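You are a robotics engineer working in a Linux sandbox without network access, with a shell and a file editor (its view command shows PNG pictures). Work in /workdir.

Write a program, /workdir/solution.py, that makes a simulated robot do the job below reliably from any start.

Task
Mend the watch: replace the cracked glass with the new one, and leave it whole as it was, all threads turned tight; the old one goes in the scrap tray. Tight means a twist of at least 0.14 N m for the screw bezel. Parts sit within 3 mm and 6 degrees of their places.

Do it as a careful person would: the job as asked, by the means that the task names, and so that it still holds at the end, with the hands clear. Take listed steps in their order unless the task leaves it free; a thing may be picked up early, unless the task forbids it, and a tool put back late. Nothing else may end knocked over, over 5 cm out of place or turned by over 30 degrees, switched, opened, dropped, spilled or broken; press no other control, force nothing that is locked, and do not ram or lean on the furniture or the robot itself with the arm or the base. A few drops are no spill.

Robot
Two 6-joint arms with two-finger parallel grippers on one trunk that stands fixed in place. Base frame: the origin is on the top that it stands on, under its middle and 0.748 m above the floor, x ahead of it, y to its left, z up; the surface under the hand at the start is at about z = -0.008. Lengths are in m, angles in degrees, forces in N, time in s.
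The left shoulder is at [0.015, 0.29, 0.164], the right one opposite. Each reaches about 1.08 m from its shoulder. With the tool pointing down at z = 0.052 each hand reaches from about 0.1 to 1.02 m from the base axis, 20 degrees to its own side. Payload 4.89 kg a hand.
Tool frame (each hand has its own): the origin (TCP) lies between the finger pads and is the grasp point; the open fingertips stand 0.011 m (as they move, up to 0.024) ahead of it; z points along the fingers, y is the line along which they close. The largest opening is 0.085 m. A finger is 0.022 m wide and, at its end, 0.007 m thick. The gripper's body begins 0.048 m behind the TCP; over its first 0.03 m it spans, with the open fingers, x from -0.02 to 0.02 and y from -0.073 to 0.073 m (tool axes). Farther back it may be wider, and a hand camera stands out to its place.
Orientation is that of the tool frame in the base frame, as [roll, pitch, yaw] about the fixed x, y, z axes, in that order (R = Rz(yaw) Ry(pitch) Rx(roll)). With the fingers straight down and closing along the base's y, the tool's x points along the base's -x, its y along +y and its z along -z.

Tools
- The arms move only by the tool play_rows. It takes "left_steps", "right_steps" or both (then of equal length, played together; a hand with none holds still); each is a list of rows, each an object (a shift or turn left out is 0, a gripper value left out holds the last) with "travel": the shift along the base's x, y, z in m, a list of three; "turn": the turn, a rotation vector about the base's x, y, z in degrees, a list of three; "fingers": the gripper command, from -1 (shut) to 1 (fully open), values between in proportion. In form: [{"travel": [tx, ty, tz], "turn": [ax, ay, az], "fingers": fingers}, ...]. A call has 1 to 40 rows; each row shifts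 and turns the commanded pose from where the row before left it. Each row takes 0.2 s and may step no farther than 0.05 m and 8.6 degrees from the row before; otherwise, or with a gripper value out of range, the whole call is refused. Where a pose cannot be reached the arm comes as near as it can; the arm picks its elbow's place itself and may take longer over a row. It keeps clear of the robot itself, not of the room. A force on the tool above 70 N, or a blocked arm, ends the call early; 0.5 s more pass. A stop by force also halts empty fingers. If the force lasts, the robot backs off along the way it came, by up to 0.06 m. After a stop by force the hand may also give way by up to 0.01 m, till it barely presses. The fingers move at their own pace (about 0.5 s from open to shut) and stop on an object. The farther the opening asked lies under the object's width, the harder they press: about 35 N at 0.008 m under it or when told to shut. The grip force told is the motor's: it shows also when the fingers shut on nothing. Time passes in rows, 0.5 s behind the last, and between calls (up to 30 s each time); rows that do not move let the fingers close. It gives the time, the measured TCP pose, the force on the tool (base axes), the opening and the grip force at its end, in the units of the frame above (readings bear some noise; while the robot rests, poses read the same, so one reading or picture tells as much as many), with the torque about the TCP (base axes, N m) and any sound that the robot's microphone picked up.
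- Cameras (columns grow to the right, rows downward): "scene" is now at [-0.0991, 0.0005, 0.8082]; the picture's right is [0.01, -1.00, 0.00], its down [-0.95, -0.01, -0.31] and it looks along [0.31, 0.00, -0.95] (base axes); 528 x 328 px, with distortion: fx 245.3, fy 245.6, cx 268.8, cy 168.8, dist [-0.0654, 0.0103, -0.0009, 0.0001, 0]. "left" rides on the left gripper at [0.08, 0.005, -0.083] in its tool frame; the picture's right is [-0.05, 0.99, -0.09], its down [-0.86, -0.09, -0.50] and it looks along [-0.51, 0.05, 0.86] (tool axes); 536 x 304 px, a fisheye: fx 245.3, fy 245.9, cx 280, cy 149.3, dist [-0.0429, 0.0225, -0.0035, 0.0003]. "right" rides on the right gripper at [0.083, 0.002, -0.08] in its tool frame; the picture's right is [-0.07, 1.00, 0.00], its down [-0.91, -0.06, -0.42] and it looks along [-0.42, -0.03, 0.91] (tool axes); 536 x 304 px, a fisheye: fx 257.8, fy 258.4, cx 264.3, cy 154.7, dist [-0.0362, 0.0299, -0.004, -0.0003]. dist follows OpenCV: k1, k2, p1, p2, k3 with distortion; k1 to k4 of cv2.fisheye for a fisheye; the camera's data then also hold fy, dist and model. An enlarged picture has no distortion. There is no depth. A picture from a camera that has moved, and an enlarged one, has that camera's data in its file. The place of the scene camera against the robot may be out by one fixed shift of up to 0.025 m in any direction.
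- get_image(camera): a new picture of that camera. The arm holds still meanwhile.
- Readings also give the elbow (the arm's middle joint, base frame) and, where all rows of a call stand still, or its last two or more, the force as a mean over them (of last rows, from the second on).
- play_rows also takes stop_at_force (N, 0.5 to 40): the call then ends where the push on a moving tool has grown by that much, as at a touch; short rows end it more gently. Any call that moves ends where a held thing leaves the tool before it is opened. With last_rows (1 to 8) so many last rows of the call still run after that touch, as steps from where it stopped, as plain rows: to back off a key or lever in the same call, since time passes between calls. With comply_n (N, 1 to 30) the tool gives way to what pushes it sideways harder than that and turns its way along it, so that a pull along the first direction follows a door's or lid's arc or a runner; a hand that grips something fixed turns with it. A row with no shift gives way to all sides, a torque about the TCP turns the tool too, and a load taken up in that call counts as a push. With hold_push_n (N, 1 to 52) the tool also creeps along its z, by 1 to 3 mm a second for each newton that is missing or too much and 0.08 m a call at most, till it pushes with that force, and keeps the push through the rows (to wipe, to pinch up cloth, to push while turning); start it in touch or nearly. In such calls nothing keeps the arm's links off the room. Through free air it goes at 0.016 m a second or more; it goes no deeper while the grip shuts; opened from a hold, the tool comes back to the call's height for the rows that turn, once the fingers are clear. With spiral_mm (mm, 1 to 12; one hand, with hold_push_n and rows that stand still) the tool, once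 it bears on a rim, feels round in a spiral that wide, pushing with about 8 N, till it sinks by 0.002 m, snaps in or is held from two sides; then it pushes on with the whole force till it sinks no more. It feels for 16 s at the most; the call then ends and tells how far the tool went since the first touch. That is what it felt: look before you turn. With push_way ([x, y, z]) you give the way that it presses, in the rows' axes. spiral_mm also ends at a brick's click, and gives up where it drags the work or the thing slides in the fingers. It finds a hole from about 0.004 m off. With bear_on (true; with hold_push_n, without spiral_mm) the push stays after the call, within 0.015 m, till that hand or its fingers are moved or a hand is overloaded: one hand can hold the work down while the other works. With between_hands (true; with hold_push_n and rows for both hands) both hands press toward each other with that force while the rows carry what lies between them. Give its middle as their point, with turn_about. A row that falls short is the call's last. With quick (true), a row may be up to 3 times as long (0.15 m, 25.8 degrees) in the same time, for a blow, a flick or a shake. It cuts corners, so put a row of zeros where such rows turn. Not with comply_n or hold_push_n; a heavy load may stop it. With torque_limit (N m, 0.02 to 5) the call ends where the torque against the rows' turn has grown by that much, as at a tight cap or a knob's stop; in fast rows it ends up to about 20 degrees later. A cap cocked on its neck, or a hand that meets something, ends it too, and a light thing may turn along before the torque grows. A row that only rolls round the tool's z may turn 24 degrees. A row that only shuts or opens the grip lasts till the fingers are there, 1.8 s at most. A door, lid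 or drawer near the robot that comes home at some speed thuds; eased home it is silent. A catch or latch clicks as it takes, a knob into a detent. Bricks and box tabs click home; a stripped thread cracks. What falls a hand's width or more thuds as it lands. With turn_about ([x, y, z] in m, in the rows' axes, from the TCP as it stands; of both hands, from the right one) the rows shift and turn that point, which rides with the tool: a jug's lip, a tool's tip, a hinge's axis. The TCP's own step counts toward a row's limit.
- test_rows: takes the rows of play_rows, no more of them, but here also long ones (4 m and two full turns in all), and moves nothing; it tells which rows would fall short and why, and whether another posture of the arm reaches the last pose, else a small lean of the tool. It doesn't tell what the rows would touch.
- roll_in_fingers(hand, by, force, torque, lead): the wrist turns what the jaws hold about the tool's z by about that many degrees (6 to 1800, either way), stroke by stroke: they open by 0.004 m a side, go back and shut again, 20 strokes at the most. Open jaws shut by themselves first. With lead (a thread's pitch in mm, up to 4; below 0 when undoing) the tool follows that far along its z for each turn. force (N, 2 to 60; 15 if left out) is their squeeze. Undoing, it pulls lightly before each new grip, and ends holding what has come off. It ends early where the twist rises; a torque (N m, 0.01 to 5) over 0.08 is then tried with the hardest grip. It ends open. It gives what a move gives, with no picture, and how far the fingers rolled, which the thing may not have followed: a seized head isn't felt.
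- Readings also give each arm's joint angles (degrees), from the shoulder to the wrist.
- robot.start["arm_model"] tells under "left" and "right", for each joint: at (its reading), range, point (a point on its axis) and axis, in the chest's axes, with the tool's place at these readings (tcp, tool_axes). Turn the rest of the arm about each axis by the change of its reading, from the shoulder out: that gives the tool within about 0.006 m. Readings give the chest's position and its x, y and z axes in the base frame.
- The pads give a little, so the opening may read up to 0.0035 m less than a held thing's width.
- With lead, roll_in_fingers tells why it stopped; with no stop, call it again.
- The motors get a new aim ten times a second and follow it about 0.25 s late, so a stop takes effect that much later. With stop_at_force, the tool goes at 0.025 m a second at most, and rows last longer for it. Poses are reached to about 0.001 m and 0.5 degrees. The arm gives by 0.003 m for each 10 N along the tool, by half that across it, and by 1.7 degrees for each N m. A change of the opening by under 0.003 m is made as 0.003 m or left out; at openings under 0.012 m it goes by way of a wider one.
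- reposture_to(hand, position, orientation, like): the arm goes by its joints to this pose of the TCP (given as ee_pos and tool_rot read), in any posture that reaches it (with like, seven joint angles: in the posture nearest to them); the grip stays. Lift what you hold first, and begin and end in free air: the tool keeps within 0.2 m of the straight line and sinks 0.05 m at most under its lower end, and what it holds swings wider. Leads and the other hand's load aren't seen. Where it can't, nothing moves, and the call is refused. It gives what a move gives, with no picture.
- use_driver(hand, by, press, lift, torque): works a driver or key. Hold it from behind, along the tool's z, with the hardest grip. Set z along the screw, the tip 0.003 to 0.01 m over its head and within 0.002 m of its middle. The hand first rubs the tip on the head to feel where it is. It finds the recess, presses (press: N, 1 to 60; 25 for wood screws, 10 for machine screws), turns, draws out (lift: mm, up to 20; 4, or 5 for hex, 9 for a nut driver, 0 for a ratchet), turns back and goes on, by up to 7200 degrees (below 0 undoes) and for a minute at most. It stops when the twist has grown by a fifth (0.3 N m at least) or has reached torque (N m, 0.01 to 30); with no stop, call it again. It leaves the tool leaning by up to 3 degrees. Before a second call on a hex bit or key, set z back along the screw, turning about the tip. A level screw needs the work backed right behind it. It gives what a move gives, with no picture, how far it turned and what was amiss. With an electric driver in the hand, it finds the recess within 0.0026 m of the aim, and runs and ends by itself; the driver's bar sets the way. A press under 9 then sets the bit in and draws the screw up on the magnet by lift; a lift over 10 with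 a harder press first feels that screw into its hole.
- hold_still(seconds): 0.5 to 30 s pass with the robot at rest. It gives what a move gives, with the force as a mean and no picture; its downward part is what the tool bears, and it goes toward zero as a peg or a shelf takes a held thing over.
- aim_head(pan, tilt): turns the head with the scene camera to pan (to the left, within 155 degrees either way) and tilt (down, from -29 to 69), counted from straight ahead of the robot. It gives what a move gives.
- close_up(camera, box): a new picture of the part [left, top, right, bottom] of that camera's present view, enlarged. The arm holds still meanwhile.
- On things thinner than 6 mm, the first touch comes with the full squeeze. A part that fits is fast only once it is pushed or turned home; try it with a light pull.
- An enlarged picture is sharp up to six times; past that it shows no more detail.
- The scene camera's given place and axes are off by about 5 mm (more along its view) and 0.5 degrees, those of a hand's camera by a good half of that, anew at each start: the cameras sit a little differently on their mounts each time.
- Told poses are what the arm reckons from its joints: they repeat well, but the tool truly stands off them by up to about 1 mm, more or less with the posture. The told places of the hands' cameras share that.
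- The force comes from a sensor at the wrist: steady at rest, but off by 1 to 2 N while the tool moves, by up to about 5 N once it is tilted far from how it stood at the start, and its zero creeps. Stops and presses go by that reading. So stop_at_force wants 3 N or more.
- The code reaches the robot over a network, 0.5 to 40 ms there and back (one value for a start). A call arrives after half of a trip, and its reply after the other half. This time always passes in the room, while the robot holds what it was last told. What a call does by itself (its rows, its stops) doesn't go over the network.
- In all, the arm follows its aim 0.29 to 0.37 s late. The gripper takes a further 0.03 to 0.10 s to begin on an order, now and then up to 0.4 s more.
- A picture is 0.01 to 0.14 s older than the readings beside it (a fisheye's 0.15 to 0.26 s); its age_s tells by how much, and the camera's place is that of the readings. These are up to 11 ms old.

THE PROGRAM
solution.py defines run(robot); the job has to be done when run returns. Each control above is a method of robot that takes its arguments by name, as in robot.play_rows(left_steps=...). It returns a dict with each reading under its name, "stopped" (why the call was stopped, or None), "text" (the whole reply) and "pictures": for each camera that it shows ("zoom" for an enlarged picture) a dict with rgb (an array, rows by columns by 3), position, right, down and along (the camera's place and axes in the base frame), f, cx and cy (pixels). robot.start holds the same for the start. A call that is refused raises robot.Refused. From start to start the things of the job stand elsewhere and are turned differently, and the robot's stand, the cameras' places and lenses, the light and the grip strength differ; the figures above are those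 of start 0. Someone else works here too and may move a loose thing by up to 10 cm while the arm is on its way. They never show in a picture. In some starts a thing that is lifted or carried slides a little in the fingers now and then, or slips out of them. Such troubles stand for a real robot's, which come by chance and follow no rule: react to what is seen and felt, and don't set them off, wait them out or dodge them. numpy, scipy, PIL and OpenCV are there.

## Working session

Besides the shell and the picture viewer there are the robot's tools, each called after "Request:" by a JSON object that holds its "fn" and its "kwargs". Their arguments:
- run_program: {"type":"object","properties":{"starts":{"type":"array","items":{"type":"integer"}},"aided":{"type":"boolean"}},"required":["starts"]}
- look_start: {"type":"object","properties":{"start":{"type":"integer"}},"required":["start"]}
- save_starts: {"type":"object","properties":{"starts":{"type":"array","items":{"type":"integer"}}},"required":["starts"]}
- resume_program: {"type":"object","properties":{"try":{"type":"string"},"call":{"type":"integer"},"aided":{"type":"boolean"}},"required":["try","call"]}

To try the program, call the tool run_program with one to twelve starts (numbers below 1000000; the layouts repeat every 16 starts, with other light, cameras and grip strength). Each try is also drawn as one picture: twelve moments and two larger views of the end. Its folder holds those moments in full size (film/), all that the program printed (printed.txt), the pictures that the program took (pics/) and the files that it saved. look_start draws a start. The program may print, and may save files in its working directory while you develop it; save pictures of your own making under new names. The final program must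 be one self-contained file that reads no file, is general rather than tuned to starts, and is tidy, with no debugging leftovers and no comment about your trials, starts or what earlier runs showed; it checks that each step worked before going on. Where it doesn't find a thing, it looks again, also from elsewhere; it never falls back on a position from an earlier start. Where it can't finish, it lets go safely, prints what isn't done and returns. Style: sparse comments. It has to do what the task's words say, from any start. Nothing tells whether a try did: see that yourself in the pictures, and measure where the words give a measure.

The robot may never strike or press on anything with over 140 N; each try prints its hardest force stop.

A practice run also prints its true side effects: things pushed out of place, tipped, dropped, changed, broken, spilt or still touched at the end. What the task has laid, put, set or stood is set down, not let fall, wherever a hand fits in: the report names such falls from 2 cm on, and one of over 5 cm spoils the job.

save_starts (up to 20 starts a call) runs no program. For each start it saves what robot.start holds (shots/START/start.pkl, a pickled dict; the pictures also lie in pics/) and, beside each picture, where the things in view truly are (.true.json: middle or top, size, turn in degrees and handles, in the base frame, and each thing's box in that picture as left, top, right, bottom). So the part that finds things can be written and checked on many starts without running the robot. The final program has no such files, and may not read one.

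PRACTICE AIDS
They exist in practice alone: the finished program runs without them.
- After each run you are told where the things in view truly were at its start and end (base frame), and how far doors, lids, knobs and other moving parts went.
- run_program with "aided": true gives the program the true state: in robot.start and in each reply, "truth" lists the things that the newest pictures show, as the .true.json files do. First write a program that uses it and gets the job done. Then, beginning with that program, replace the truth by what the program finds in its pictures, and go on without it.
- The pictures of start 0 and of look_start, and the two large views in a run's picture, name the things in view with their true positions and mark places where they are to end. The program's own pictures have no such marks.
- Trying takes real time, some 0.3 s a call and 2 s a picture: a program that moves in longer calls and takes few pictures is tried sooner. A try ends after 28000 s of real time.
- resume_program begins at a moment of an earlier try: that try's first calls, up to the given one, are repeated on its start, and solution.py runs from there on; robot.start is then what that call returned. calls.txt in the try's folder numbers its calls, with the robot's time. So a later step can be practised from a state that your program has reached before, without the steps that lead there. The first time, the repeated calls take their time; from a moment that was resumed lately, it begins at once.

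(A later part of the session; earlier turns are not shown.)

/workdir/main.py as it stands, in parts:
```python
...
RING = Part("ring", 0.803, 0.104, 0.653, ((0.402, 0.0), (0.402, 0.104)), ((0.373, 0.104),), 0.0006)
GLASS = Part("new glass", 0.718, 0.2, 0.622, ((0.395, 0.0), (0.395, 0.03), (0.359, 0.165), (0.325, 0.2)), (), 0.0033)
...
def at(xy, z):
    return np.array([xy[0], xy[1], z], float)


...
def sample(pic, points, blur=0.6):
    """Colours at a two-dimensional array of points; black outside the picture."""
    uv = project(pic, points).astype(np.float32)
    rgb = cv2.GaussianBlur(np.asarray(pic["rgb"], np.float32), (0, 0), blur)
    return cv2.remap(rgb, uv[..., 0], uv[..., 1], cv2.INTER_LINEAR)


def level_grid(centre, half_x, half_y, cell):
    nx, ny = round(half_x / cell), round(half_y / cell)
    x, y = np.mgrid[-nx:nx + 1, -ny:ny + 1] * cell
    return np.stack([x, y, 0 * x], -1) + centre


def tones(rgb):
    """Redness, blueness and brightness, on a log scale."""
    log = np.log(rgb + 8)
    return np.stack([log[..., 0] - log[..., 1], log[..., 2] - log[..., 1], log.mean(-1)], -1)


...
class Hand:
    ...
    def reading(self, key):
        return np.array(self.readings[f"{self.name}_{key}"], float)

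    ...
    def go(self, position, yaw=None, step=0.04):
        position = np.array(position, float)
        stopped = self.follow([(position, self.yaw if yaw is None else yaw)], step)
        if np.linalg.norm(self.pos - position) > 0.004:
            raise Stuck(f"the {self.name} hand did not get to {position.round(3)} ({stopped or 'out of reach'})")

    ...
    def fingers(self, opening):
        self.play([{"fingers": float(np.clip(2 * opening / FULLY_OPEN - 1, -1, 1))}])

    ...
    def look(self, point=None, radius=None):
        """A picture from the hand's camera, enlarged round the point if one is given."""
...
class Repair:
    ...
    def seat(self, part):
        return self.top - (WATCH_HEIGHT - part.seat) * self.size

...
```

```bash
cd /workdir && sed -n '/^103/,/^150/p' runs/025_start4/trace.txt | cut -c1-200; sed -n '/^83/,$p' runs/025_start0/trace.txt | cut -c1-330
```

```text
103 remove_ring/straddle play {'stop_at_force': 4.0} t215 l [191.0, 55.0, 54.7] [-179.9, 0.2, -0.1] F [-0.3, 0.5, 0.8] Tz 0.01 op 63.1 0.1  
105 remove_ring close_up
106 remove_ring play  t217 l [190.9, 55.0, 54.7] [-179.9, 0.2, -0.1] F [-0.2, 0.6, 0.8] Tz 0.01 op 49.1 0.2  
107 remove_ring play  t218 l [190.9, 55.0, 54.7] [-179.9, 0.2, -0.1] F [-0.2, 0.6, 0.9] Tz 0.02 op 55.6 0.1  
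108 remove_ring play  t219 l [190.9, 55.0, 54.6] [-179.9, 0.2, -0.1] F [-0.2, 0.4, 0.5] Tz 0.02 op 48.9 0.5  
        > cracked glass [191, 55, 36] 0 -96.0
109 remove_ring play  t220 l [190.9, 55.0, 54.6] [-179.9, 0.2, -0.1] F [-0.2, 0.5, 0.7] Tz 0.01 op 54.7 0.0  
        > cracked glass [191, 55, 37] 0 -96.0
110 remove_ring play  t221 l [190.9, 55.0, 54.6] [-179.9, 0.2, -0.1] F [-0.1, 0.6, 0.7] Tz 0.02 op 48.9 0.2  
        > cracked glass [191, 55, 36] 0 -96.0
111 remove_ring play  t222 l [190.9, 55.0, 54.5] [-179.9, 0.2, -0.1] F [-0.3, 0.5, 0.9] Tz 0.01 op 54.7 0.1  
        > cracked glass [191, 55, 37] 0 -96.0
112 remove_ring play  t224 l [190.9, 55.0, 54.5] [-179.9, 0.2, -0.1] F [-0.1, 0.5, 0.5] Tz 0.01 op 48.9 2.6  
        > cracked glass [191, 55, 36] 0 -96.0
113 remove_ring play  t226 l [191.0, 54.9, 61.8] [-179.9, 0.2, -0.1] F [0.3, 0.7, -0.1] Tz -0.01 op 48.9 2.9  
        > sealing ring [191, 55, 42] 0 -96.0
        > cracked glass [191, 55, 44] 0 -96.0
115 remove_ring close_up
116 remove_ring play {'stop_at_force': 4.0} t229 l [190.8, 54.9, 54.9] [-179.9, 0.2, -0.1] F [0.0, 0.6, 0.1] Tz 0.01 op 48.9 3.0  
        > sealing ring [191, 55, 36] 0 -96.0
        > cracked glass [191, 55, 37] 0 -96.0
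117 remove_ring play  t230 l [190.8, 54.9, 54.9] [-179.9, 0.2, -0.1] F [-0.1, 0.6, 0.3] Tz 0.01 op 61.6 0.0  
        > sealing ring [191, 55, 35] 0 -96.0
118 remove_ring/straddle play  t231 l [190.8, 54.9, 54.9] [-179.9, 0.2, -0.1] F [-0.1, 0.5, 0.4] Tz 0.0 op 61.6 0.0  
119 remove_ring/straddle/travel play  t231 l [190.6, 55.3, 70.8] [-179.9, 0.2, -0.1] F [0.4, -0.1, -0.2] Tz -0.02 op 61.6 0.1  
121 remove_ring/straddle/travel play  t233 l [190.7, 55.4, 70.7] [-179.9, 0.2, 40.1] F [0.4, 0.4, 0.0] Tz -0.02 op 61.6 0.0  
122 remove_ring/straddle play {'stop_at_force': 4.0} t237 l [190.9, 54.4, 55.7] [-179.9, 0.2, 40.0] F [0.6, 0.4, 0.2] Tz 0.01 op 61.6 0.2  
124 remove_ring close_up
125 remove_ring play  t240 l [190.9, 54.4, 55.7] [-179.9, 0.2, 40.0] F [0.7, 0.5, 0.4] Tz 0.01 op 49.6 0.0  
126 remove_ring play  t240 l [190.9, 54.4, 55.7] [-179.9, 0.2, 40.0] F [0.5, 0.3, 0.3] Tz 0.02 op 55.6 0.0  
127 remove_ring play  t242 l [190.9, 54.4, 55.6] [-179.9, 0.2, 40.0] F [0.3, 0.5, 0.2] Tz 0.01 op 48.9 1.9  
        > cracked glass [191, 55, 36] 0 -96.0
128 remove_ring play  t244 l [190.8, 54.3, 62.7] [-180.0, 0.2, 40.0] F [0.0, 0.4, 0.2] Tz -0.01 op 48.9 1.6  
        > sealing ring [191, 55, 42] 0 -96.0
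        > cracked glass [191, 55, 43] 2 -95.0
        > cracked glass [191, 55, 42] 4 -95.0
130 remove_ring close_up
131 remove_ring play {'stop_at_force': 4.0} t247 l [190.7, 54.4, 55.6] [-179.9, 0.2, 40.0] F [0.3, 0.0, 0.2] Tz 0.0 op 48.9 2.1  
        > sealing ring [191, 55, 35] 0 -96.0
        > cracked glass [191, 55, 37] 0 -95.0
132 remove_ring play  t248 l [190.7, 54.4, 55.6] [-179.9, 0.2, 40.0] F [0.3, 0.2, 0.5] Tz 0.0 op 60.8 0.0  
133 remove_ring/straddle play  t250 l [190.8, 54.3, 55.5] [-179.9, 0.2, 40.0] F [0.0, 0.0, 0.3] Tz 0.0 op 64.0 0.0  
134 remove_ring/straddle/travel play  t250 l [190.7, 54.7, 71.2] [-180.0, 0.2, 40.0] F [0.2, 0.3, -0.6] Tz -0.02 op 64.0 0.1  
136 remove_ring/straddle/travel play  t252 l [190.7, 54.8, 71.7] [180.0, 0.3, 80.1] F [-0.1, 0.2, 0.1] Tz -0.01 op 64.0 0.2  
137 remove_ring/straddle play {'stop_at_force': 4.0} t256 l [191.1, 54.4, 56.4] [180.0, 0.3, 80.0] F [0.0, 0.2, 0.1] Tz 0.0 op 63.6 0.1  
139 remove_ring close_up
140 remove_ring play  t258 l [191.1, 54.4, 56.4] [180.0, 0.3, 80.0] F [-0.1, 0.2, 0.1] Tz 0.0 op 48.9 0.0  
141 remove_ring play  t259 l [191.1, 54.4, 56.4] [180.0, 0.3, 80.0] F [-0.2, 0.3, -0.1] Tz 0.0 op 54.7 0.1  
142 remove_ring play  t260 l [191.1, 54.4, 56.4] [180.0, 0.3, 80.0] F [-0.1, 0.5, -0.1] Tz -0.01 op 48.9 0.0  
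143 remove_ring play  t262 l [191.1, 54.4, 56.3] [180.0, 0.3, 80.0] F [-0.1, 0.4, 0.2] Tz -0.01 op 54.7 0.1  
144 remove_ring play  t263 l [191.1, 54.4, 56.2] [180.0, 0.3, 80.0] F [0.0, 0.2, -0.1] Tz 0.0 op 48.9 3.1  
        > cracked glass [191, 55, 36] 0 -95.0
145 remove_ring play  t265 l [190.9, 54.5, 63.3] [180.0, 0.3, 80.0] F [0.1, 0.4, -1.0] Tz -0.03 op 48.9 2.8  
        > sealing ring [191, 55, 42] 0 -95.0
        > cracked glass [191, 55, 44] 0 -95.0
147 remove_ring close_up
148 remove_ring play {'stop_at_force': 4.0} t268 l [190.9, 54.6, 56.0] [180.0, 0.3, 80.0] F [-0.3, 0.0, 0.8] Tz 0.01 op 48.9 2.8  
        > sealing ring [191, 55, 35] 0 -95.0
        > cracked glass [191, 55, 36] 0 -95.0
149 remove_ring play  t269 l [190.9, 54.6, 56.0] [180.0, 0.3, 80.0] F [-0.3, -0.1, 0.5] Tz 0.0 op 61.6 0.1  
        > cracked glass [191, 55, 37] 0 -95.0
150 remove_ring/straddle play  t270 l [190.9, 54.6, 56.0] [180.0, 0.3, 80.0] F [0.0, 0.0, 0.5] Tz 0.0 op 61.6 0.0  
83 remove_bezel/grasp play  t109 l [95.8, 58.8, 50.5] [179.9, -0.1, 0.3] F [-0.3, -2.4, 1.0] Tz -0.01 op 50.4 29.7  
84 remove_bezel roll {'by': -1080, 'force': 30, 'lead': -1.0} t181 l [96.8, 58.8, 53.3] [178.8, 0.2, -89.8] F [-0.2, 0.2, -0.1] Tz -0.02 op 75.1 0.1  ['fingers rolled: -990.0', 'strokes: 6']
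        > screw bezel [97, 59, 33] 0 -170.0
85 remove_bezel roll {'by': -1080, 'force': 30, 'lead': -1.0} t199 l [96.8, 58.6, 59.2] [178.9, 0.0, -89.8] F [-0.3, 0.0, -0.6] Tz 0.01 op 49.7 34.2 STOP ['fingers rolled: -180.0', 'strokes: 2', 'stopped: it has come off its thread and is still held']
        > screw bezel [97, 59, 39] 1 11.0
86 remove_bezel play  t201 l [96.7, 58.8, 69.1] [179.8, 0.0, -89.8] F [-0.2, 0.3, -0.8] Tz -0.01 op 49.7 34.2  
        > screw bezel [97, 59, 49] 0 11.0
87 remove_bezel/park/carry play  t202 l [96.8, 58.8, 66.4] [179.8, 0.0, -89.8] F [0.3, 0.3, -0.5] Tz 0.01 op 49.7 35.2  
        > screw bezel [97, 59, 46] 0 11.0
89 remove_bezel/park/carry close_up
91 remove_bezel/park/carry/travel play  t205 l [123.1, 41.9, 66.9] [179.6, 0.1, -145.2] F [-0.1, 0.0, 0.2] Tz -0.01 op 0.0 26.9 STOP ['stopped in row 8 (left hand): the held thing left the tool; the commanded pose is now the measured one']
        > screw bezel [121, 29, 22] 45 -14.0
        > sealing ring [96, 59, 31] 0 -84.0
        > cracked glass [96, 60, 32] 0 -84.0
watch [0.09651743 0.05918484] top 0.03968540340383777 bench -0.00911459659616223 size 0.05626076306929615
```

View /workdir/runs/025_start0/film.png

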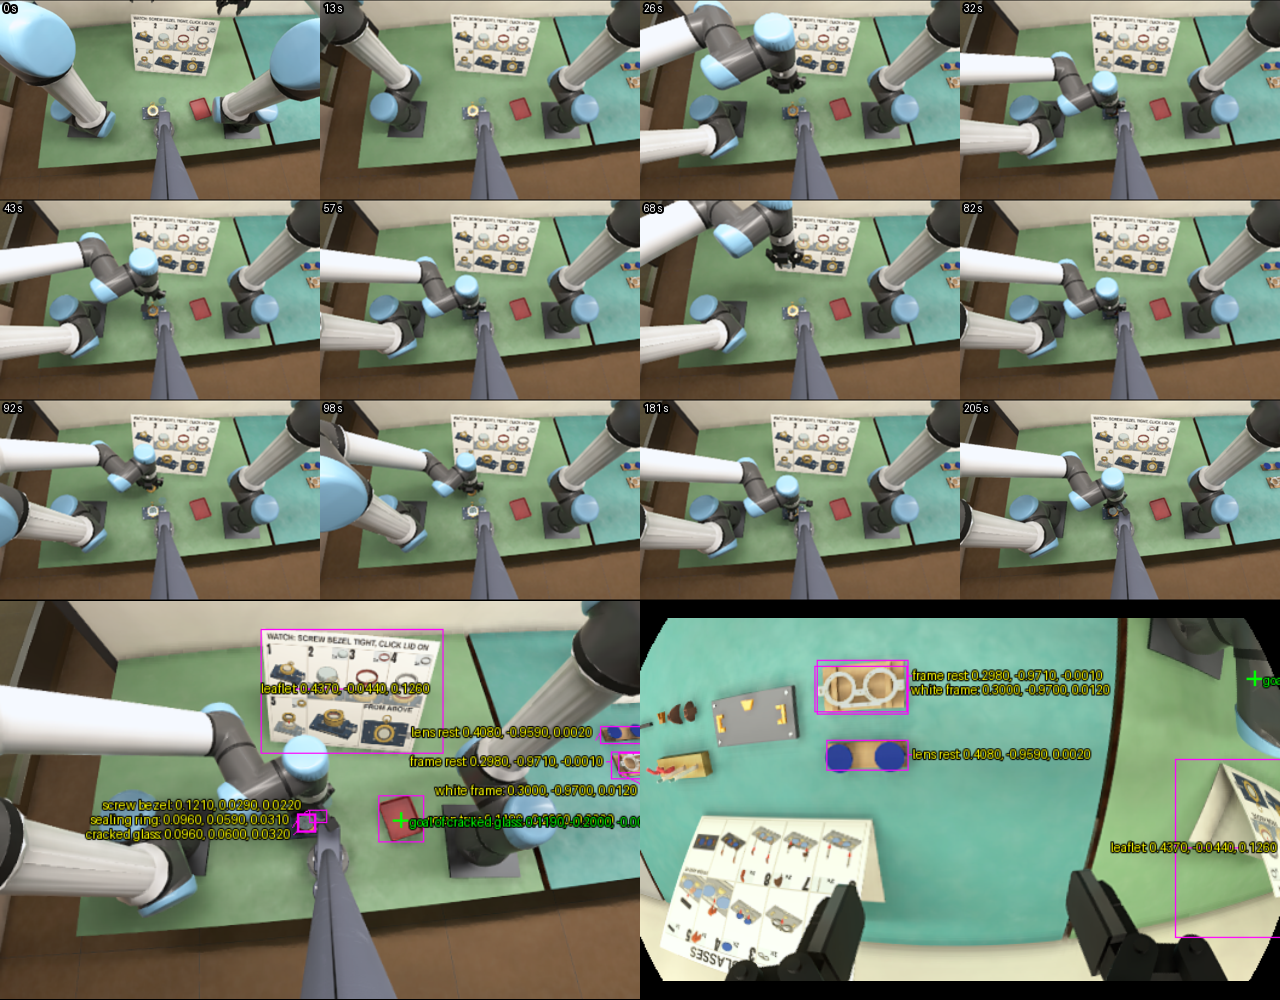

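```bash
cd /workdir && cat > exp.py <<'EOF'

def _job(p):
    j = Repair(p); p.job = j
    j.watch = np.array([0.1910, 0.0549]); j.top = 0.045585; j.bench_z = -0.0072146; j.size = 0.060678
    return j
def shift2(before, after, face):
    cell, reach = 0.0001, 0.008
    dark = [cv2.morphologyEx(tones(sample(pic, level_grid(face, half, half, cell), 1.5))[..., 2], cv2.MORPH_BLACKHAT, np.ones((27, 27)))
            for pic, half in ((after, 0.008 + reach), (before, 0.008))]
    match = cv2.matchTemplate(*(cv2.GaussianBlur(image, (0, 0), 2) for image in dark), cv2.TM_CCOEFF_NORMED)
    _, best, _, where = cv2.minMaxLoc(match)
    return ((np.array(where[::-1]) * cell - reach)*1e3).round(1)
def _experiment(p):
    j = _job(p); h = j.hand; w = RING.width * j.size
    face = at(j.watch, j.seat(GLASS) + GLASS.height * j.size)
    def T(n):
        t = p.truth[n]; return [round(1e3*x) for x in t['foot_top_z']]
    ref = h.look(face, 0.03); p0 = h.pos; c = h.aim.copy()
    def show(tag):
        print(tag, 'hand', ((h.pos-p0)*1e3).round(1), 'glass', shift2(ref, h.look(face, 0.03), face), T('sealing ring'), T('cracked glass'), round(h.opening*1e3,1), h.reading('finger_force'))
    h.fingers(w+0.002); show('near')
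    h.fingers(w+0.008); h.fingers(w-0.006); show('grip')
    for d in ([0,0,1],[0.5,0,1],[1,0,1],[2,0,1],[0,0,1],[-1,0,1],[-2,0,1],[0,0,1],[0,1,1],[0,2,1],[0,0,1],[0,-1,1],[0,-2,1],[0,0,1],[0,0,4]):
        h.go(c+np.array(d)/1e3, step=0.001); show(str(d)+str(h.reading('force')))
EOF
cat main.py devtail.py exp.py > solution.py
```

```text
(no output)
```

Request:
{"fn": "resume_program", "kwargs": {"try": "025_start4", "call": 103, "aided": true}}

```text
start 4: the program ran to its end; ended at 254 s after 55 calls; force stops 0; side effects: hunter seal is still touched; picture: runs/026_start4/film.png
truly, at the start (base frame, m): new glass middle [0.21, 0.168, -0.001], turned -158.0 degrees; sealing ring middle [0.191, 0.055, 0.035], turned -95.0 degrees; watch lid middle [0.191, 0.055, 0.038], turned -95.0 degrees; cracked glass middle [0.191, 0.055, 0.037], turned -95.0 degrees; scrap tray top [0.167, -0.139, -0.003], turned 146.0 degrees; leaflet middle [0.452, -0.083, 0.136], turned -81.0 degrees
truly, at the end (base frame, m): new glass middle [0.21, 0.168, -0.001], turned -158.0 degrees; sealing ring middle [0.191, 0.055, 0.039], turned -96.0 degrees; screw bezel middle [0.095, 0.119, -0.002], turned 82.0 degrees; watch lid middle [0.262, -0.063, 0.0], turned -96.0 degrees; cracked glass middle [0.191, 0.055, 0.04], turned -96.0 degrees; scrap tray top [0.167, -0.139, -0.003], turned 146.0 degrees; scrap tray middle [0.167, -0.139, 0.002], turned 146.0 degrees; leaflet middle [0.452, -0.083, 0.136], turned -81.0 degrees; lens rest middle [0.297, -1.005, 0.002], turned -95.0 degrees; white frame middle [0.19, -0.995, 0.013], turned -95.0 degrees
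near hand [0. 0. 0.] glass [0. 0.] [32, 38] [30, 43] 51.2 0.0
grip hand [0. 0. 0.] glass [0.3 0.3] [32, 38] [30, 43] 48.9 20.8
[0, 0, 1][-0.5  0.6  0.4] hand [-0.2 -0.1  1. ] glass [-0.4  0.4] [33, 39] [31, 43] 48.9 20.9
[0.5, 0, 1][-0.6  0.5  0.4] hand [-0.2 -0.1  1. ] glass [-0.4  0.4] [33, 39] [31, 43] 48.9 20.3
[1, 0, 1][-1.1  0.7  0.7] hand [ 0.6 -0.1  0.9] glass [0.3 0.3] [33, 39] [31, 43] 48.9 21.2
[2, 0, 1][-3.6  1.   0.4] hand [ 0.6 -0.1  0.7] glass [0.7 0.3] [33, 39] [31, 43] 48.9 21.1
[0, 0, 1][0.2 1.  0. ] hand [-0.6 -0.1  0.7] glass [-0.5  0.3] [32, 39] [31, 43] 48.9 21.0
[-1, 0, 1][0.3 0.9 0.2] hand [-0.6 -0.1  0.7] glass [-0.5  0.4] [32, 39] [31, 43] 48.9 21.0
[-2, 0, 1][3.5 0.4 0. ] hand [-1.4 -0.2  1.4] glass [-2.   0.2] [33, 40] [32, 44] 48.9 21.0
[0, 0, 1][0.1 0.7 0.3] hand [-0.2 -0.1  1.3] glass [-0.9  0.1] [33, 40] [32, 44] 48.9 20.6
[0, 1, 1][-0.3 -0.2 -0.1] hand [-0.2  0.6  1.1] glass [-0.9  0.9] [33, 40] [31, 44] 48.9 20.4
[0, 2, 1][-0.2 -3.3  0. ] hand [-0.2  0.7  1.1] glass [-0.5  1. ] [33, 40] [31, 44] 48.9 20.5
[0, 0, 1][-0.1  0.9  0.1] hand [-0.3 -0.6  1.1] glass [-0.8 -0.2] [33, 40] [31, 44] 48.9 20.3
[0, -1, 1][-0.2  1.9  0.1] hand [-0.4 -1.2  1.2] glass [-1.  -0.8] [33, 40] [31, 44] 48.9 20.6
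[0, -2, 1][0.  4.5 0.2] hand [-0.4 -1.3  1.1] glass [-0.8 -0.8] [33, 40] [31, 44] 48.9 20.3
[0, 0, 1][-0.4  0.5  0.2] hand [-0.4 -0.2  0.9] glass [-0.8  0. ] [33, 39] [31, 44] 48.9 20.9
[0, 0, 4][0.  0.1 0.1] hand [-0.3 -0.4  3.8] glass [-2.8  0.3] [36, 42] [34, 46] 48.9 20.8
```

```bash
cd /workdir && wc -l runs/00*/printed.txt runs/01*/printed.txt | tail -40; grep -v ">" runs/024_start4/trace.txt | awk 'NR>8 && NR%4==1' | cut -c1-140 | head -30
```

```text
   38 runs/003_start4/printed.txt
   20 runs/005_start4/printed.txt
   46 runs/006_start4/printed.txt
   16 runs/007_start4/printed.txt
   35 runs/008_start4/printed.txt
   31 runs/009_start4/printed.txt
   31 runs/010_start4/printed.txt
   18 runs/011_start4/printed.txt
   31 runs/012_start4/printed.txt
   32 runs/013_start4/printed.txt
   64 runs/014_start4/printed.txt
   24 runs/015_start4/printed.txt
   18 runs/016_start4/printed.txt
   52 runs/017_start4/printed.txt
    4 runs/018_start2/printed.txt
   15 runs/019_start4/printed.txt
  475 total
11  play  t215 l [192.1, 54.6, 54.1] [-179.9, -0.1, 0.2] F [-0.4, 0.5, 0.4] Tz 0.01 op 56.4 0.0  
15  play  t220 l [192.1, 54.5, 54.6] [-179.9, -0.1, 0.2] F [0.1, 0.9, 0.3] Tz 0.0 op 48.9 0.2  
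19  play  t224 l [192.2, 54.5, 58.7] [-179.9, -0.1, 0.2] F [0.1, 0.5, -0.1] Tz -0.02 op 48.9 0.0  
23  play  t228 l [191.4, 54.3, 54.3] [-179.9, -0.1, 0.3] F [-0.3, 0.3, 0.4] Tz 0.01 op 48.9 2.7  
27  play  t232 l [191.4, 54.2, 54.2] [-179.9, -0.1, 0.3] F [0.0, 0.6, 0.7] Tz 0.01 op 56.4 0.0  
31  play  t237 l [191.4, 54.2, 54.5] [-179.9, -0.1, 0.3] F [0.7, 0.4, 0.3] Tz 0.01 op 57.3 0.0  
35  play  t242 l [191.8, 53.9, 54.7] [-179.9, -0.1, 15.2] F [-0.4, 0.5, 0.2] Tz 0.0 op 49.1 0.2  
39  play  t246 l [191.8, 54.5, 59.1] [-179.9, -0.1, 15.2] F [0.0, 0.2, -0.1] Tz -0.01 op 48.9 1.3  
43  play  t250 l [191.8, 54.6, 54.2] [-179.9, -0.1, 15.2] F [-0.3, 0.7, 0.6] Tz 0.0 op 48.9 3.5  
47  play  t255 l [191.8, 54.3, 54.1] [-179.9, -0.1, 15.2] F [-0.1, 0.1, 0.7] Tz 0.0 op 56.8 0.0  
51  play  t259 l [191.9, 54.3, 54.3] [-179.9, -0.1, 15.2] F [0.0, 0.5, 0.6] Tz 0.01 op 56.8 0.1  
55  play  t264 l [192.1, 54.1, 54.6] [-179.9, -0.1, 15.2] F [0.3, 0.0, -0.1] Tz 0.01 op 48.9 38.5  
59  play  t268 l [192.1, 54.2, 58.8] [-179.9, -0.1, 27.1] F [-0.3, 0.1, 0.1] Tz -0.01 op 49.6 0.1  
63  play  t273 l [192.1, 54.2, 54.6] [180.0, -0.1, 27.1] F [0.2, 0.1, 0.0] Tz 0.01 op 48.4 0.1  
67  play  t277 l [192.1, 54.0, 54.3] [180.0, -0.1, 27.1] F [-0.5, 1.7, 0.2] Tz 0.0 op 56.4 0.0  
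71  play  t281 l [192.2, 53.9, 54.7] [180.0, -0.1, 27.1] F [0.3, 0.8, -0.1] Tz 0.0 op 56.4 0.1  
75  play  t286 l [192.1, 54.0, 54.5] [180.0, -0.1, 27.1] F [0.1, 0.4, 0.6] Tz 0.0 op 48.0 1.3  
79  play  t290 l [191.4, 53.9, 58.9] [180.0, -0.1, 27.1] F [0.0, 0.4, 0.0] Tz -0.02 op 48.0 0.1  
83  play  t294 l [191.8, 54.5, 54.1] [180.0, 0.0, 40.0] F [0.2, 0.5, 0.0] Tz 0.01 op 49.1 0.0  
87  play  t299 l [191.6, 54.4, 54.2] [180.0, 0.0, 40.0] F [-0.2, 0.2, 0.4] Tz -0.01 op 57.3 0.0  
91  play  t304 l [191.7, 54.3, 54.2] [180.0, 0.0, 40.0] F [-0.3, 0.1, 0.2] Tz 0.01 op 57.3 0.0  
95  play  t308 l [192.0, 54.3, 54.8] [180.0, 0.0, 40.0] F [-0.4, 0.5, 0.1] Tz 0.01 op 48.9 2.9  
99  play  t312 l [192.1, 54.2, 58.6] [180.0, 0.0, 40.0] F [0.0, 0.0, 0.0] Tz -0.02 op 48.9 3.7  
103  play  t317 l [192.1, 54.0, 54.6] [180.0, 0.0, 40.0] F [-0.4, 0.4, 0.0] Tz 0.02 op 48.9 38.3  
107  play  t322 l [192.1, 54.1, 54.5] [-180.0, 0.0, 63.1] F [-0.2, 0.5, 0.4] Tz 0.01 op 56.8 0.0  
111  play  t326 l [191.3, 53.9, 54.4] [-180.0, 0.0, 63.1] F [0.3, 0.6, 0.3] Tz 0.0 op 56.8 0.0  
115  play  t331 l [191.5, 53.9, 54.5] [-180.0, 0.0, 63.1] F [-0.2, 0.7, 0.6] Tz 0.01 op 48.9 0.3  
119  play  t335 l [191.3, 54.6, 59.0] [-180.0, 0.0, 63.1] F [-0.3, 0.1, -0.2] Tz -0.01 op 48.9 3.4  
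123  play  t339 l [191.7, 54.7, 54.1] [-180.0, 0.0, 63.1] F [-0.5, 1.0, 0.4] Tz 0.01 op 48.9 3.3  
127  play  t344 l [191.6, 54.5, 54.2] [-180.0, 0.0, 63.1] F [0.0, 0.4, 0.5] Tz 0.01 op 56.4 0.0  
```

```bash
cd /workdir && for k in 010 011 012 013 015 016; do echo == $k; cut -c1-170 runs/${k}_start4/printed.txt | head -32; done | head -130
```

```text
== 010
go 159.3 [0.2799, 0.1401, 0.1099] [180.0, 0.1, 90.2] F [-0.2, -0.2, -0.5]  T [0.0, -0.04, -0.01] op 0.0545 39.5 None []
go 160.5 [0.2798, 0.1404, 0.0221] [179.9, 0.1, 89.7] F [-0.3, 0.1, 0.4]  T [-0.01, -0.04, 0.01] op 0.0545 39.4 None []
set 162.5 [0.2799, 0.1404, 0.0168] [179.9, 0.1, 89.7] F [0.7, -0.1, 0.7]  T [0.03, 0.07, 0.01] op 0.0545 39.3 stopped in row 7 (left hand):  []
grip 0.0660 163.6 [0.2799, 0.1404, 0.0168] [179.9, 0.1, 89.7] F [0.5, 0.0, 0.7] [0.46, 0.0, 0.65] T [0.02, 0.07, 0.01] op 0.0664 0.1 None []
rel 164.4 [0.2799, 0.1404, 0.0474] [179.9, 0.2, 89.7] F [0.1, 0.3, -0.3]  T [-0.03, 0.01, -0.02] op 0.0664 0.1 None []
go 165.6 [0.2799, 0.1404, 0.0896] [-179.9, -0.2, 90.1] F [-0.1, 0.6, -0.6]  T [-0.08, -0.03, -0.02] op 0.0664 0.0 None []
go 167.2 [0.1911, 0.0543, 0.08] [-179.9, -0.3, 90.2] F [-0.2, 0.7, 0.4]  T [-0.1, -0.03, -0.01] op 0.0603 0.1 None []
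go 168.5 [0.1912, 0.0558, 0.0544] [179.8, 0.2, 89.6] F [-0.3, 0.1, 0.3]  T [-0.01, -0.05, 0.02] op 0.0603 0.2 None []
grip 0.0530 169.7 [0.1912, 0.0558, 0.0543] [179.8, 0.2, 89.6] F [-0.2, 0.2, 0.6] [-0.27, 0.04, 0.55] T [-0.02, -0.04, 0.02] op 0.0536 0.0 None []
grip 0.0500 171.2 [0.1912, 0.0558, 0.0543] [179.8, 0.2, 89.6] F [-0.2, 0.0, 0.5] [-0.26, 0.05, 0.57] T [0.01, -0.04, 0.02] op 0.0504 0.1 None []
grip 0.0470 172.8 [0.1912, 0.0558, 0.0543] [179.8, 0.2, 89.6] F [-0.4, 0.1, 0.8] [-0.29, 0.07, 0.72] T [-0.01, -0.06, 0.02] op 0.0489 17.1 None []
grip 0.0440 173.6 [0.1912, 0.0558, 0.0543] [179.8, 0.2, 89.6] F [-0.2, -0.1, 1.2] [-0.29, 0.04, 0.79] T [0.03, -0.03, 0.02] op 0.0489 17.9 None []
grip 0.0400 174.7 [0.1912, 0.0549, 0.0543] [179.8, 0.2, 89.6] F [0.0, 0.5, 0.8] [-0.1, 0.37, 0.74] T [-0.03, -0.02, 0.02] op 0.0489 30.9 None []
rel 176.0 [0.191, 0.0549, 0.0576] [179.8, 0.2, 89.6] F [-0.3, 0.5, -0.1]  T [-0.08, -0.04, -0.01] op 0.0489 30.4 None []
rel 177.2 [0.1912, 0.055, 0.0609] [179.8, 0.2, 89.6] F [-0.2, 0.6, -0.3]  T [-0.08, -0.04, -0.02] op 0.0489 30.6 None []
rel 178.5 [0.1912, 0.055, 0.064] [179.8, 0.2, 89.6] F [0.1, 0.1, -0.3]  T [0.0, 0.01, -0.02] op 0.0489 30.1 None []
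rel 179.7 [0.1913, 0.0548, 0.0666] [179.8, 0.2, 89.6] F [0.1, 0.9, 0.1]  T [-0.12, 0.01, -0.02] op 0.0489 30.9 None []
rel 181.0 [0.1912, 0.0549, 0.0694] [179.8, 0.2, 89.6] F [-0.6, 0.5, -0.3]  T [-0.07, -0.1, -0.02] op 0.0489 30.5 None []
    new glass [0.21, 0.168, -0.001] [0.048, 0.048, 0.012] -158.0 0 [-0.007, 0.005]
    sealing ring [0.191, 0.054, 0.05] [0.049, 0.049, 0.006] -96.0 0 [0.047, 0.053]
    screw bezel [0.28, 0.14, -0.002] [0.055, 0.055, 0.01] 83.0 0 [-0.007, 0.003]
    watch lid [0.11, 0.171, 0.0] [0.061, 0.061, 0.015] -96.0 0 [-0.007, 0.008]
    cracked glass [0.191, 0.054, 0.052] [0.048, 0.048, 0.012] -96.0 0 [0.046, 0.058]
    scrap tray [0.167, -0.139, 0.002] [0.107, 0.088, 0.018] 146.0 0 [-0.007, 0.011]
rel 182.9 [0.1909, 0.0553, 0.0998] [179.8, 0.2, 89.6] F [-0.2, 0.3, -0.5]  T [-0.03, -0.05, -0.02] op 0.0489 31.0 None []
    new glass [0.21, 0.168, -0.001] [0.048, 0.048, 0.012] -158.0 0 [-0.007, 0.005]
    sealing ring [0.191, 0.054, 0.081] [0.049, 0.049, 0.006] -96.0 0 [0.077, 0.084]
    screw bezel [0.28, 0.14, -0.002] [0.055, 0.055, 0.01] 83.0 0 [-0.007, 0.003]
    watch lid [0.11, 0.171, 0.0] [0.061, 0.061, 0.015] -96.0 0 [-0.007, 0.008]
    cracked glass [0.191, 0.054, 0.082] [0.048, 0.048, 0.012] -96.0 0 [0.076, 0.088]
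    scrap tray [0.167, -0.139, 0.002] [0.107, 0.088, 0.018] 146.0 0 [-0.007, 0.011]
== 011
go 168.8 [0.1911, 0.0549, 0.0578] [179.9, 0.1, 89.8] F [-0.1, 0.3, 0.6]  T [-0.04, -0.02, 0.01] op 0.0603 0.0 None []
grip 0.0470 171.0 [0.1918, 0.0552, 0.0586] [179.8, 0.2, 89.8] F [0.4, 0.3, 2.0] [-0.34, 0.7, 3.68] T [-0.08, -0.02, -0.01] op 0.048 1.9 stopped in row 1 (left hand):  ['s
rel 172.2 [0.1917, 0.0553, 0.0611] [179.8, 0.2, 89.8] F [-0.2, 0.4, -0.4]  T [-0.06, -0.03, -0.02] op 0.048 1.4 None []
      {'name': 'sealing ring', 'centre': [0.191, 0.054, 0.038], 'size': [0.049, 0.049, 0.006], 'yaw': -96.0, 'tilt': 0, 'foot_top_z': [0.035, 0.041]}
      {'name': 'cracked glass', 'centre': [0.191, 0.054, 0.039], 'size': [0.048, 0.048, 0.012], 'yaw': -97.0, 'tilt': 0, 'foot_top_z': [0.033, 0.045]}
rel 173.5 [0.1917, 0.0554, 0.0583] [179.8, 0.3, 89.8] F [0.0, 0.9, 1.1]  T [-0.13, -0.01, -0.01] op 0.048 0.9 None []
grip 0.0560 174.6 [0.1917, 0.0554, 0.0583] [179.8, 0.3, 89.8] F [-0.2, 1.0, 0.7] [-0.16, 0.87, 0.7] T [-0.14, -0.03, 0.0] op 0.056 0.0 None []
      {'name': 'sealing ring', 'centre': [0.191, 0.054, 0.035], 'size': [0.049, 0.049, 0.006], 'yaw': -96.0, 'tilt': 0, 'foot_top_z': [0.032, 0.038]}
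      {'name': 'cracked glass', 'centre': [0.191, 0.054, 0.037], 'size': [0.048, 0.048, 0.012], 'yaw': -97.0, 'tilt': 0, 'foot_top_z': [0.03, 0.043]}
go 175.4 [0.1906, 0.0553, 0.0561] [179.8, 0.2, 89.8] F [0.1, 0.5, 0.8]  T [-0.06, -0.01, 0.0] op 0.056 0.0 None []
grip 0.0484 176.5 [0.1906, 0.0552, 0.056] [179.8, -0.3, 89.8] F [-0.6, 0.6, 0.5] [-0.34, 0.63, 0.63] T [-0.08, -0.09, 0.0] op 0.0489 0.1 None []
rel 177.8 [0.1907, 0.0545, 0.0598] [179.8, -0.3, 89.8] F [-0.8, 0.5, 0.0]  T [-0.08, -0.11, -0.01] op 0.0491 0.0 None []
      {'name': 'sealing ring', 'centre': [0.191, 0.054, 0.035], 'size': [0.049, 0.049, 0.006], 'yaw': -97.0, 'tilt': 0, 'foot_top_z': [0.032, 0.038]}
      {'name': 'cracked glass', 'centre': [0.191, 0.054, 0.037], 'size': [0.048, 0.048, 0.012], 'yaw': -97.0, 'tilt': 0, 'foot_top_z': [0.03, 0.043]}
rel 179.0 [0.1908, 0.0542, 0.0568] [179.8, -0.3, 89.8] F [0.3, 0.1, 0.2]  T [-0.02, 0.04, -0.01] op 0.0489 0.1 None []
grip 0.0560 180.1 [0.1908, 0.0542, 0.0568] [179.8, -0.3, 89.8] F [0.3, 0.0, 0.2] [0.33, 0.08, 0.26] T [0.01, 0.03, 0.0] op 0.056 0.1 None []
      {'name': 'sealing ring', 'centre': [0.191, 0.054, 0.035], 'size': [0.049, 0.049, 0.006], 'yaw': -97.0, 'tilt': 0, 'foot_top_z': [0.032, 0.038]}
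      {'name': 'cracked glass', 'centre': [0.191, 0.054, 0.037], 'size': [0.048, 0.048, 0.012], 'yaw': -97.0, 'tilt': 0, 'foot_top_z': [0.03, 0.043]}
== 012
go 168.9 [0.5408, -0.1481, 0.3795] [179.8, -0.1, 180.0] F [-0.2, 0.2, -0.4]  T [-0.01, 0.0, 0.0] op 0.0 29.9 None []
go 172.0 [0.1996, -0.1005, 0.38] [-179.5, 0.0, -90.0] F [0.0, 0.0, -0.3]  T [0.0, 0.01, -0.02] op 0.0 29.3 None []
go 174.0 [0.1903, -0.0899, 0.2001] [179.6, -0.2, -90.1] F [0.2, 0.5, 0.0]  T [-0.06, 0.04, 0.03] op 0.0 29.5 None []
go 175.3 [0.1911, 0.055, 0.0542] [179.8, 0.1, 89.7] F [-0.1, 0.2, 0.8]  T [-0.03, -0.03, 0.0] op 0.0603 0.0 None []
grip 0.0400 176.3 [0.1911, 0.0548, 0.0551] [179.8, 0.1, 89.7] F [0.2, 0.1, 0.2] [0.05, 0.17, 0.42] T [-0.02, 0.01, 0.0] op 0.0489 31.6 None []
move 178.4 [0.191, -0.0293, 0.1347] [-179.6, 47.6, -89.7] F [-1.5, -1.7, 1.1]  T [0.02, -0.13, -0.16] op 0.0 29.4 None ["right hand out of reach, approached as far as the
[25.9, -14.3, 0.0, 159.4, 170.8, 48.5, -54.4]
every row is in reach
move 182.9 [0.191, 0.0337, 0.081] [179.8, 49.7, -90.2] F [-0.9, -0.9, 2.0]  T [-0.1, -0.06, -0.1] op 0.0 29.3 stopped in row 20 (right hand) []
[0.191      0.04337918 0.06711051]
rel 184.1 [0.1909, 0.0333, 0.0806] [179.8, 49.7, -90.3] F [-1.7, -1.1, 1.4]  T [-0.08, -0.13, -0.18] op 0.0 29.9 stopped in row 3 (right hand): []
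rel 185.2 [0.1906, 0.0559, 0.0558] [179.8, 0.1, 89.7] F [-0.2, 1.2, -2.3]  T [0.0, 0.01, -0.02] op 0.0489 31.7 None []
   R [-1.6, -1.9, 4.0] [0.1909, 0.033, 0.0813]
rel 186.3 [0.1909, 0.0558, 0.0584] [179.8, 0.3, 89.7] F [-0.3, 0.6, -0.2]  T [-0.05, -0.02, -0.02] op 0.0489 31.4 None []
   R [-1.2, -0.3, 1.2] [0.1909, 0.0329, 0.0809]
rel 187.3 [0.1909, 0.0558, 0.0607] [179.8, 0.3, 89.7] F [0.0, 1.2, -0.9]  T [-0.13, 0.01, -0.01] op 0.0489 31.1 None []
   R [-1.5, -1.2, 1.3] [0.1908, 0.0331, 0.0808]
rel 188.4 [0.1908, 0.0561, 0.0627] [179.8, 0.3, 89.7] F [0.0, 2.0, -0.5]  T [-0.23, 0.01, -0.01] op 0.0489 31.2 None []
   R [-1.6, -1.2, 1.5] [0.1908, 0.0331, 0.0808]
rel 189.4 [0.1907, 0.0555, 0.0645] [179.8, 0.4, 89.7] F [-0.1, 2.2, 0.3]  T [-0.25, 0.0, -0.01] op 0.0489 31.8 None []
   R [-1.5, -1.6, 1.2] [0.1908, 0.033, 0.0809]
rel 190.5 [0.1907, 0.0556, 0.0663] [179.8, 0.3, 89.7] F [-0.1, 1.4, -0.5]  T [-0.11, -0.01, 0.01] op 0.0489 31.8 None []
   R [-1.7, -1.3, 1.6] [0.1908, 0.033, 0.0809]
rel 191.5 [0.1905, 0.0558, 0.0682] [179.8, 0.3, 89.7] F [-0.3, 1.3, -0.3]  T [-0.12, -0.03, 0.0] op 0.0489 31.2 None []
   R [-1.6, -1.3, 1.5] [0.1908, 0.0331, 0.0809]
    new glass [0.21, 0.168, -0.001] [0.048, 0.048, 0.012] -158.0 0 [-0.007, 0.005]
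    sealing ring [0.19, 0.056, 0.049] [0.049, 0.049, 0.006] -96.0 0 [0.045, 0.052]
    screw bezel [0.28, 0.14, -0.002] [0.055, 0.055, 0.01] 83.0 0 [-0.007, 0.003]
    watch lid [0.11, 0.171, 0.0] [0.061, 0.061, 0.015] -96.0 0 [-0.007, 0.008]
    cracked glass [0.191, 0.056, 0.037] [0.048, 0.048, 0.012] -95.0 0 [0.03, 0.043]
    scrap tray [0.167, -0.139, 0.002] [0.107, 0.088, 0.018] 146.0 0 [-0.007, 0.011]
== 013
grip [0.1913, 0.0558, 0.0542] [179.8, 0.2, 89.6] [-0.37, -0.23, 0.59] 0.0489 31.6 [([0.191, 0.055, 0.035], -96.0, 0), ([0.191, 0.055, 0.036], -95.0, 0)]
up2  [0.1912, 0.0558, 0.0563] [179.8, 0.2, 89.6] [-0.5, 0.41, 0.36] 0.0489 31.5 [([0.191, 0.055, 0.037], -96.0, 0), ([0.191, 0.055, 0.038], -96.0, 0)]
up5  [0.1912, 0.0558, 0.0593] [179.8, 0.2, 89.6] [-0.22, 0.54, -0.11] 0.0489 31.8 [([0.191, 0.055, 0.04], -96.0, 0), ([0.191, 0.055, 0.041], -96.0, 0)]
back [0.1912, 0.0557, 0.0549] [179.8, 0.2, 89.6] [0.22, 0.29, 0.09] 0.0489 31.2 [([0.191, 0.055, 0.036], -96.0, 0), ([0.191, 0.055, 0.037], -96.0, 1)]

grip [0.1907, 0.0543, 0.0545] [-179.8, -0.3, 90.1] [-0.42, 0.58, 0.49] 0.0484 32.5 [([0.19, 0.055, 0.035], -96.0, 0), ([0.19, 0.055, 0.036], -96.0, 0)]
up2  [0.1905, 0.0543, 0.0566] [-179.8, -0.3, 90.1] [-0.23, 0.4, 0.14] 0.0484 31.8 [([0.19, 0.055, 0.037], -96.0, 0), ([0.19, 0.055, 0.037], -96.0, 0)]
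up5  [0.1906, 0.0544, 0.0596] [-179.8, -0.3, 90.1] [0.21, 0.23, 0.02] 0.0484 31.8 [([0.19, 0.055, 0.04], -96.0, 0), ([0.19, 0.055, 0.037], -96.0, 0)]
back [0.1906, 0.0544, 0.0547] [-179.8, -0.3, 90.1] [0.06, 0.74, 0.45] 0.0484 31.8 [([0.19, 0.055, 0.035], -96.0, 0), ([0.19, 0.055, 0.037], -96.0, 0)]

grip [0.1905, 0.0548, 0.0553] [179.8, 0.2, 90.1] [0.23, 0.56, 0.24] 0.0484 31.5 [([0.19, 0.055, 0.036], -96.0, 0), ([0.19, 0.055, 0.037], -96.0, 0)]
side [0.1903, 0.0557, 0.0552] [179.8, 0.2, 90.1] [0.17, 0.25, 0.05] 0.0484 31.3 [([0.19, 0.056, 0.036], -96.0, 0), ([0.19, 0.055, 0.037], -96.0, 0)]
up2  [0.191, 0.0558, 0.0568] [179.8, 0.2, 90.1] [0.1, 0.16, 0.49] 0.0484 31.6 [([0.191, 0.056, 0.037], -96.0, 0), ([0.191, 0.055, 0.037], -96.0, 0)]
up5  [0.191, 0.0556, 0.06] [179.8, 0.2, 90.1] [0.12, 0.77, -0.04] 0.0484 31.7 [([0.191, 0.056, 0.04], -96.0, 0), ([0.191, 0.055, 0.037], -96.0, 0)]
back [0.1911, 0.0547, 0.055] [179.8, 0.2, 90.1] [-0.29, 0.53, 0.29] 0.0484 31.7 [([0.191, 0.055, 0.035], -96.0, 0), ([0.191, 0.055, 0.037], -96.0, 0)]

grip [0.1911, 0.0548, 0.055] [-179.7, -0.3, 90.1] [0.32, 0.48, 0.63] 0.0484 31.5 [([0.191, 0.054, 0.035], -96.0, 1), ([0.191, 0.055, 0.037], -96.0, 0)]
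up2  [0.191, 0.0547, 0.057] [-179.7, -0.3, 90.1] [0.07, 0.4, 0.12] 0.0484 31.1 [([0.191, 0.055, 0.037], -96.0, 1), ([0.191, 0.055, 0.037], -96.0, 2)]
up5  [0.191, 0.0549, 0.06] [-179.7, -0.3, 90.1] [-0.16, 0.83, 0.02] 0.0484 31.1 [([0.191, 0.055, 0.04], -96.0, 1), ([0.191, 0.055, 0.04], -96.0, 4)]
back [0.1911, 0.0547, 0.055] [-179.7, -0.3, 90.1] [-0.21, 0.38, 1.1] 0.0484 31.5 [([0.191, 0.055, 0.035], -96.0, 1), ([0.191, 0.055, 0.036], -96.0, 0)]

grip [0.1909, 0.0548, 0.0549] [179.8, 0.2, 90.1] [-0.04, 0.62, 0.49] 0.0484 31.4 [([0.191, 0.055, 0.035], -97.0, 0), ([0.191, 0.055, 0.036], -97.0, 0)]
side [0.1908, 0.0541, 0.0548] [179.8, 0.2, 90.1] [0.81, 2.67, 0.15] 0.0484 31.6 [([0.191, 0.054, 0.035], -97.0, 0), ([0.191, 0.054, 0.036], -97.0, 0)]
up2  [0.191, 0.054, 0.0561] [179.8, 0.1, 90.1] [1.57, 4.67, -1.53] 0.0484 31.5 [([0.191, 0.054, 0.036], -97.0, 0), ([0.191, 0.054, 0.038], -97.0, 0)]
up5  [0.1912, 0.0533, 0.0592] [179.8, 0.2, 90.1] [-0.02, 0.7, -0.36] 0.0484 31.5 [([0.191, 0.053, 0.04], -97.0, 0), ([0.191, 0.053, 0.041], -97.0, 0)]
back [0.1913, 0.0546, 0.0549] [179.8, 0.2, 90.1] [0.12, 0.7, 0.68] 0.0484 31.9 [([0.191, 0.054, 0.035], -97.0, 0), ([0.191, 0.054, 0.036], -97.0, 0)]

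grip [0.1912, 0.0554, 0.055] [179.8, -0.3, 89.6] [0.03, 0.13, 0.61] 0.0484 31.1 [([0.191, 0.054, 0.035], -97.0, 0), ([0.191, 0.054, 0.036], -97.0, 0)]
up2  [0.1913, 0.0551, 0.0566] [179.8, -0.3, 89.6] [0.28, 0.61, -0.2] 0.0484 31.3 [([0.191, 0.054, 0.037], -97.0, 0), ([0.191, 0.054, 0.038], -97.0, 0)]
up5  [0.1912, 0.0553, 0.0599] [179.8, -0.3, 89.6] [-0.2, 0.15, -0.04] 0.0484 31.5 [([0.191, 0.054, 0.04], -97.0, 0), ([0.191, 0.054, 0.041], -97.0, 0)]
back [0.1913, 0.0551, 0.055] [179.8, -0.3, 89.6] [0.1, 0.68, 1.48] 0.0484 31.4 [([0.191, 0.054, 0.035], -97.0, 0), ([0.191, 0.054, 0.036], -97.0, 0)]

== 015
start [0.1912, 0.0553, 0.0595] [0.3, 0.7, -0.3] 0.0484 31.2 [([0.191, 0.055, 0.041], 0), ([0.191, 0.056, 0.037], 0)]
lift [0.1913, 0.0548, 0.0901] [0.3, 0.7, -0.1] 0.0484 31.2 [([0.191, 0.055, 0.072], 0), ([0.191, 0.056, 0.037], 0)]
set [0.1503, 0.1643, 0.029] [0.4, 0.3, 2.0] 0.0484 31.8 [([0.149, 0.164, 0.011], 2), ([0.191, 0.056, 0.037], 0)]
at   [0.1911, 0.0556, 0.0607] [0.4, 0.3, 0.6] 0.0564 0.1 [([0.146, 0.165, 0.005], 24), ([0.191, 0.056, 0.037], 0)]
g47  [0.1911, 0.0555, 0.0605] [0.3, 0.3, 0.4] 0.0476 0.2 [([0.146, 0.165, 0.005], 24), ([0.191, 0.056, 0.037], 0)]
g36  [0.1916, 0.0555, 0.0623] [-0.1, 0.5, 3.7] 0.042 23.2 [([0.146, 0.165, 0.005], 24), ([0.192, 0.055, 0.037], 1)]
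at   [0.1908, 0.0552, 0.0584] [-0.1, 0.4, 0.5] 0.056 0.1 [([0.146, 0.165, 0.005], 24), ([0.192, 0.055, 0.037], 0)]
g47  [0.1909, 0.0552, 0.0584] [0.2, 0.2, 0.5] 0.0472 0.1 [([0.146, 0.165, 0.005], 24), ([0.192, 0.055, 0.037], 0)]
g36  [0.1909, 0.0552, 0.0584] [-0.1, 0.1, 0.5] 0.0435 24.0 [([0.146, 0.165, 0.005], 24), ([0.19, 0.055, 0.037], 0)]
at   [0.1907, 0.0552, 0.0572] [-0.1, -0.2, 0.2] 0.0568 0.0 [([0.146, 0.165, 0.005], 24), ([0.19, 0.055, 0.037], 0)]
g47  [0.1906, 0.0544, 0.0573] [0.4, 0.5, 0.6] 0.0476 0.0 [([0.146, 0.165, 0.005], 24), ([0.19, 0.055, 0.037], 0)]
g36  [0.1909, 0.0552, 0.0573] [0.1, 0.1, 0.4] 0.0435 27.9 [([0.146, 0.165, 0.005], 24), ([0.191, 0.055, 0.037], 0)]
at   [0.1907, 0.0544, 0.0551] [0.1, 0.3, -0.1] 0.0564 0.1 [([0.146, 0.165, 0.005], 24), ([0.191, 0.055, 0.037], 0)]
```

```bash
cd /workdir && python - <<'EOF'
s=open('exp.py').read()
s=s[:s.index("def _experiment")]+'''def _experiment(p):
    j = _job(p); h = j.hand; w = RING.width * j.size; j.watch=np.array([0.1906,0.0547])
    rng = np.random.default_rng(1); z = h.aim[2]+0.0003
    def T(n):
        t = p.truth[n]; return [round(1e3*x) for x in t['foot_top_z']]
    h.look()
    for k in range(44):
        light = k % 2; twist = rng.choice([0, 0, 8]); fast = rng.integers(2); yaw = rng.uniform(0, 30); off = rng.uniform(-0.0007, 0.0007, 2)
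        h.go(at(j.watch + off, z), yaw, 0.005)
        h.fingers(0.0476 if light else 0.042); a = (round(h.opening*1e3,1), float(h.reading('finger_force'))); q = ((h.pos-at(j.watch,z))*1e3).round(1)
        g = p.truth['cracked glass']; r = p.truth['sealing ring']
        h.go(at(h.aim, z + 0.0045), yaw + twist*0.99, 0.01 if fast else 0.0008)
        G, R = T('cracked glass'), T('sealing ring')
        print('none' if R[0] < 34 else 'TWO ' if G[0] > 31 else 'one ' if G[1] > 44 else 'free', 'light' if light else 'firm ', 'tw', twist, 'fast', fast, round(yaw), q, a, g['centre'][2], g['yaw'], r['yaw'], file=p.f)
        h.go(at(h.aim, z), step=0.003); h.fingers(w + 0.008)
'''
open('exp.py','w').write(s)
EOF
cat main.py devtail.py exp.py > solution.py
```

```text
(no output)
```

Request:
{"fn": "resume_program", "kwargs": {"try": "025_start4", "call": 103, "aided": true}}

```text
start 4: the program ran to its end; ended at 462 s after 222 calls; force stops 0; side effects: none; picture: runs/027_start4/film.png
truly, at the start (base frame, m): new glass middle [0.21, 0.168, -0.001], turned -158.0 degrees; sealing ring middle [0.191, 0.055, 0.035], turned -95.0 degrees; watch lid middle [0.191, 0.055, 0.038], turned -95.0 degrees; cracked glass middle [0.191, 0.055, 0.037], turned -95.0 degrees; scrap tray top [0.167, -0.139, -0.003], turned 146.0 degrees; leaflet middle [0.452, -0.083, 0.136], turned -81.0 degrees
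truly, at the end (base frame, m): new glass middle [0.21, 0.168, -0.001], turned -158.0 degrees; sealing ring middle [0.192, 0.054, 0.035], turned 32.0 degrees; screw bezel middle [0.095, 0.119, -0.002], turned 82.0 degrees; watch lid middle [0.262, -0.063, 0.0], turned -96.0 degrees; cracked glass middle [0.192, 0.054, 0.037], turned 32.0 degrees; scrap tray top [0.167, -0.139, -0.003], turned 146.0 degrees; scrap tray middle [0.167, -0.139, 0.002], turned 146.0 degrees; leaflet middle [0.452, -0.083, 0.136], turned -81.0 degrees; lens rest middle [0.297, -1.005, 0.002], turned -95.0 degrees; white frame middle [0.19, -0.995, 0.013], turned -95.0 degrees
```

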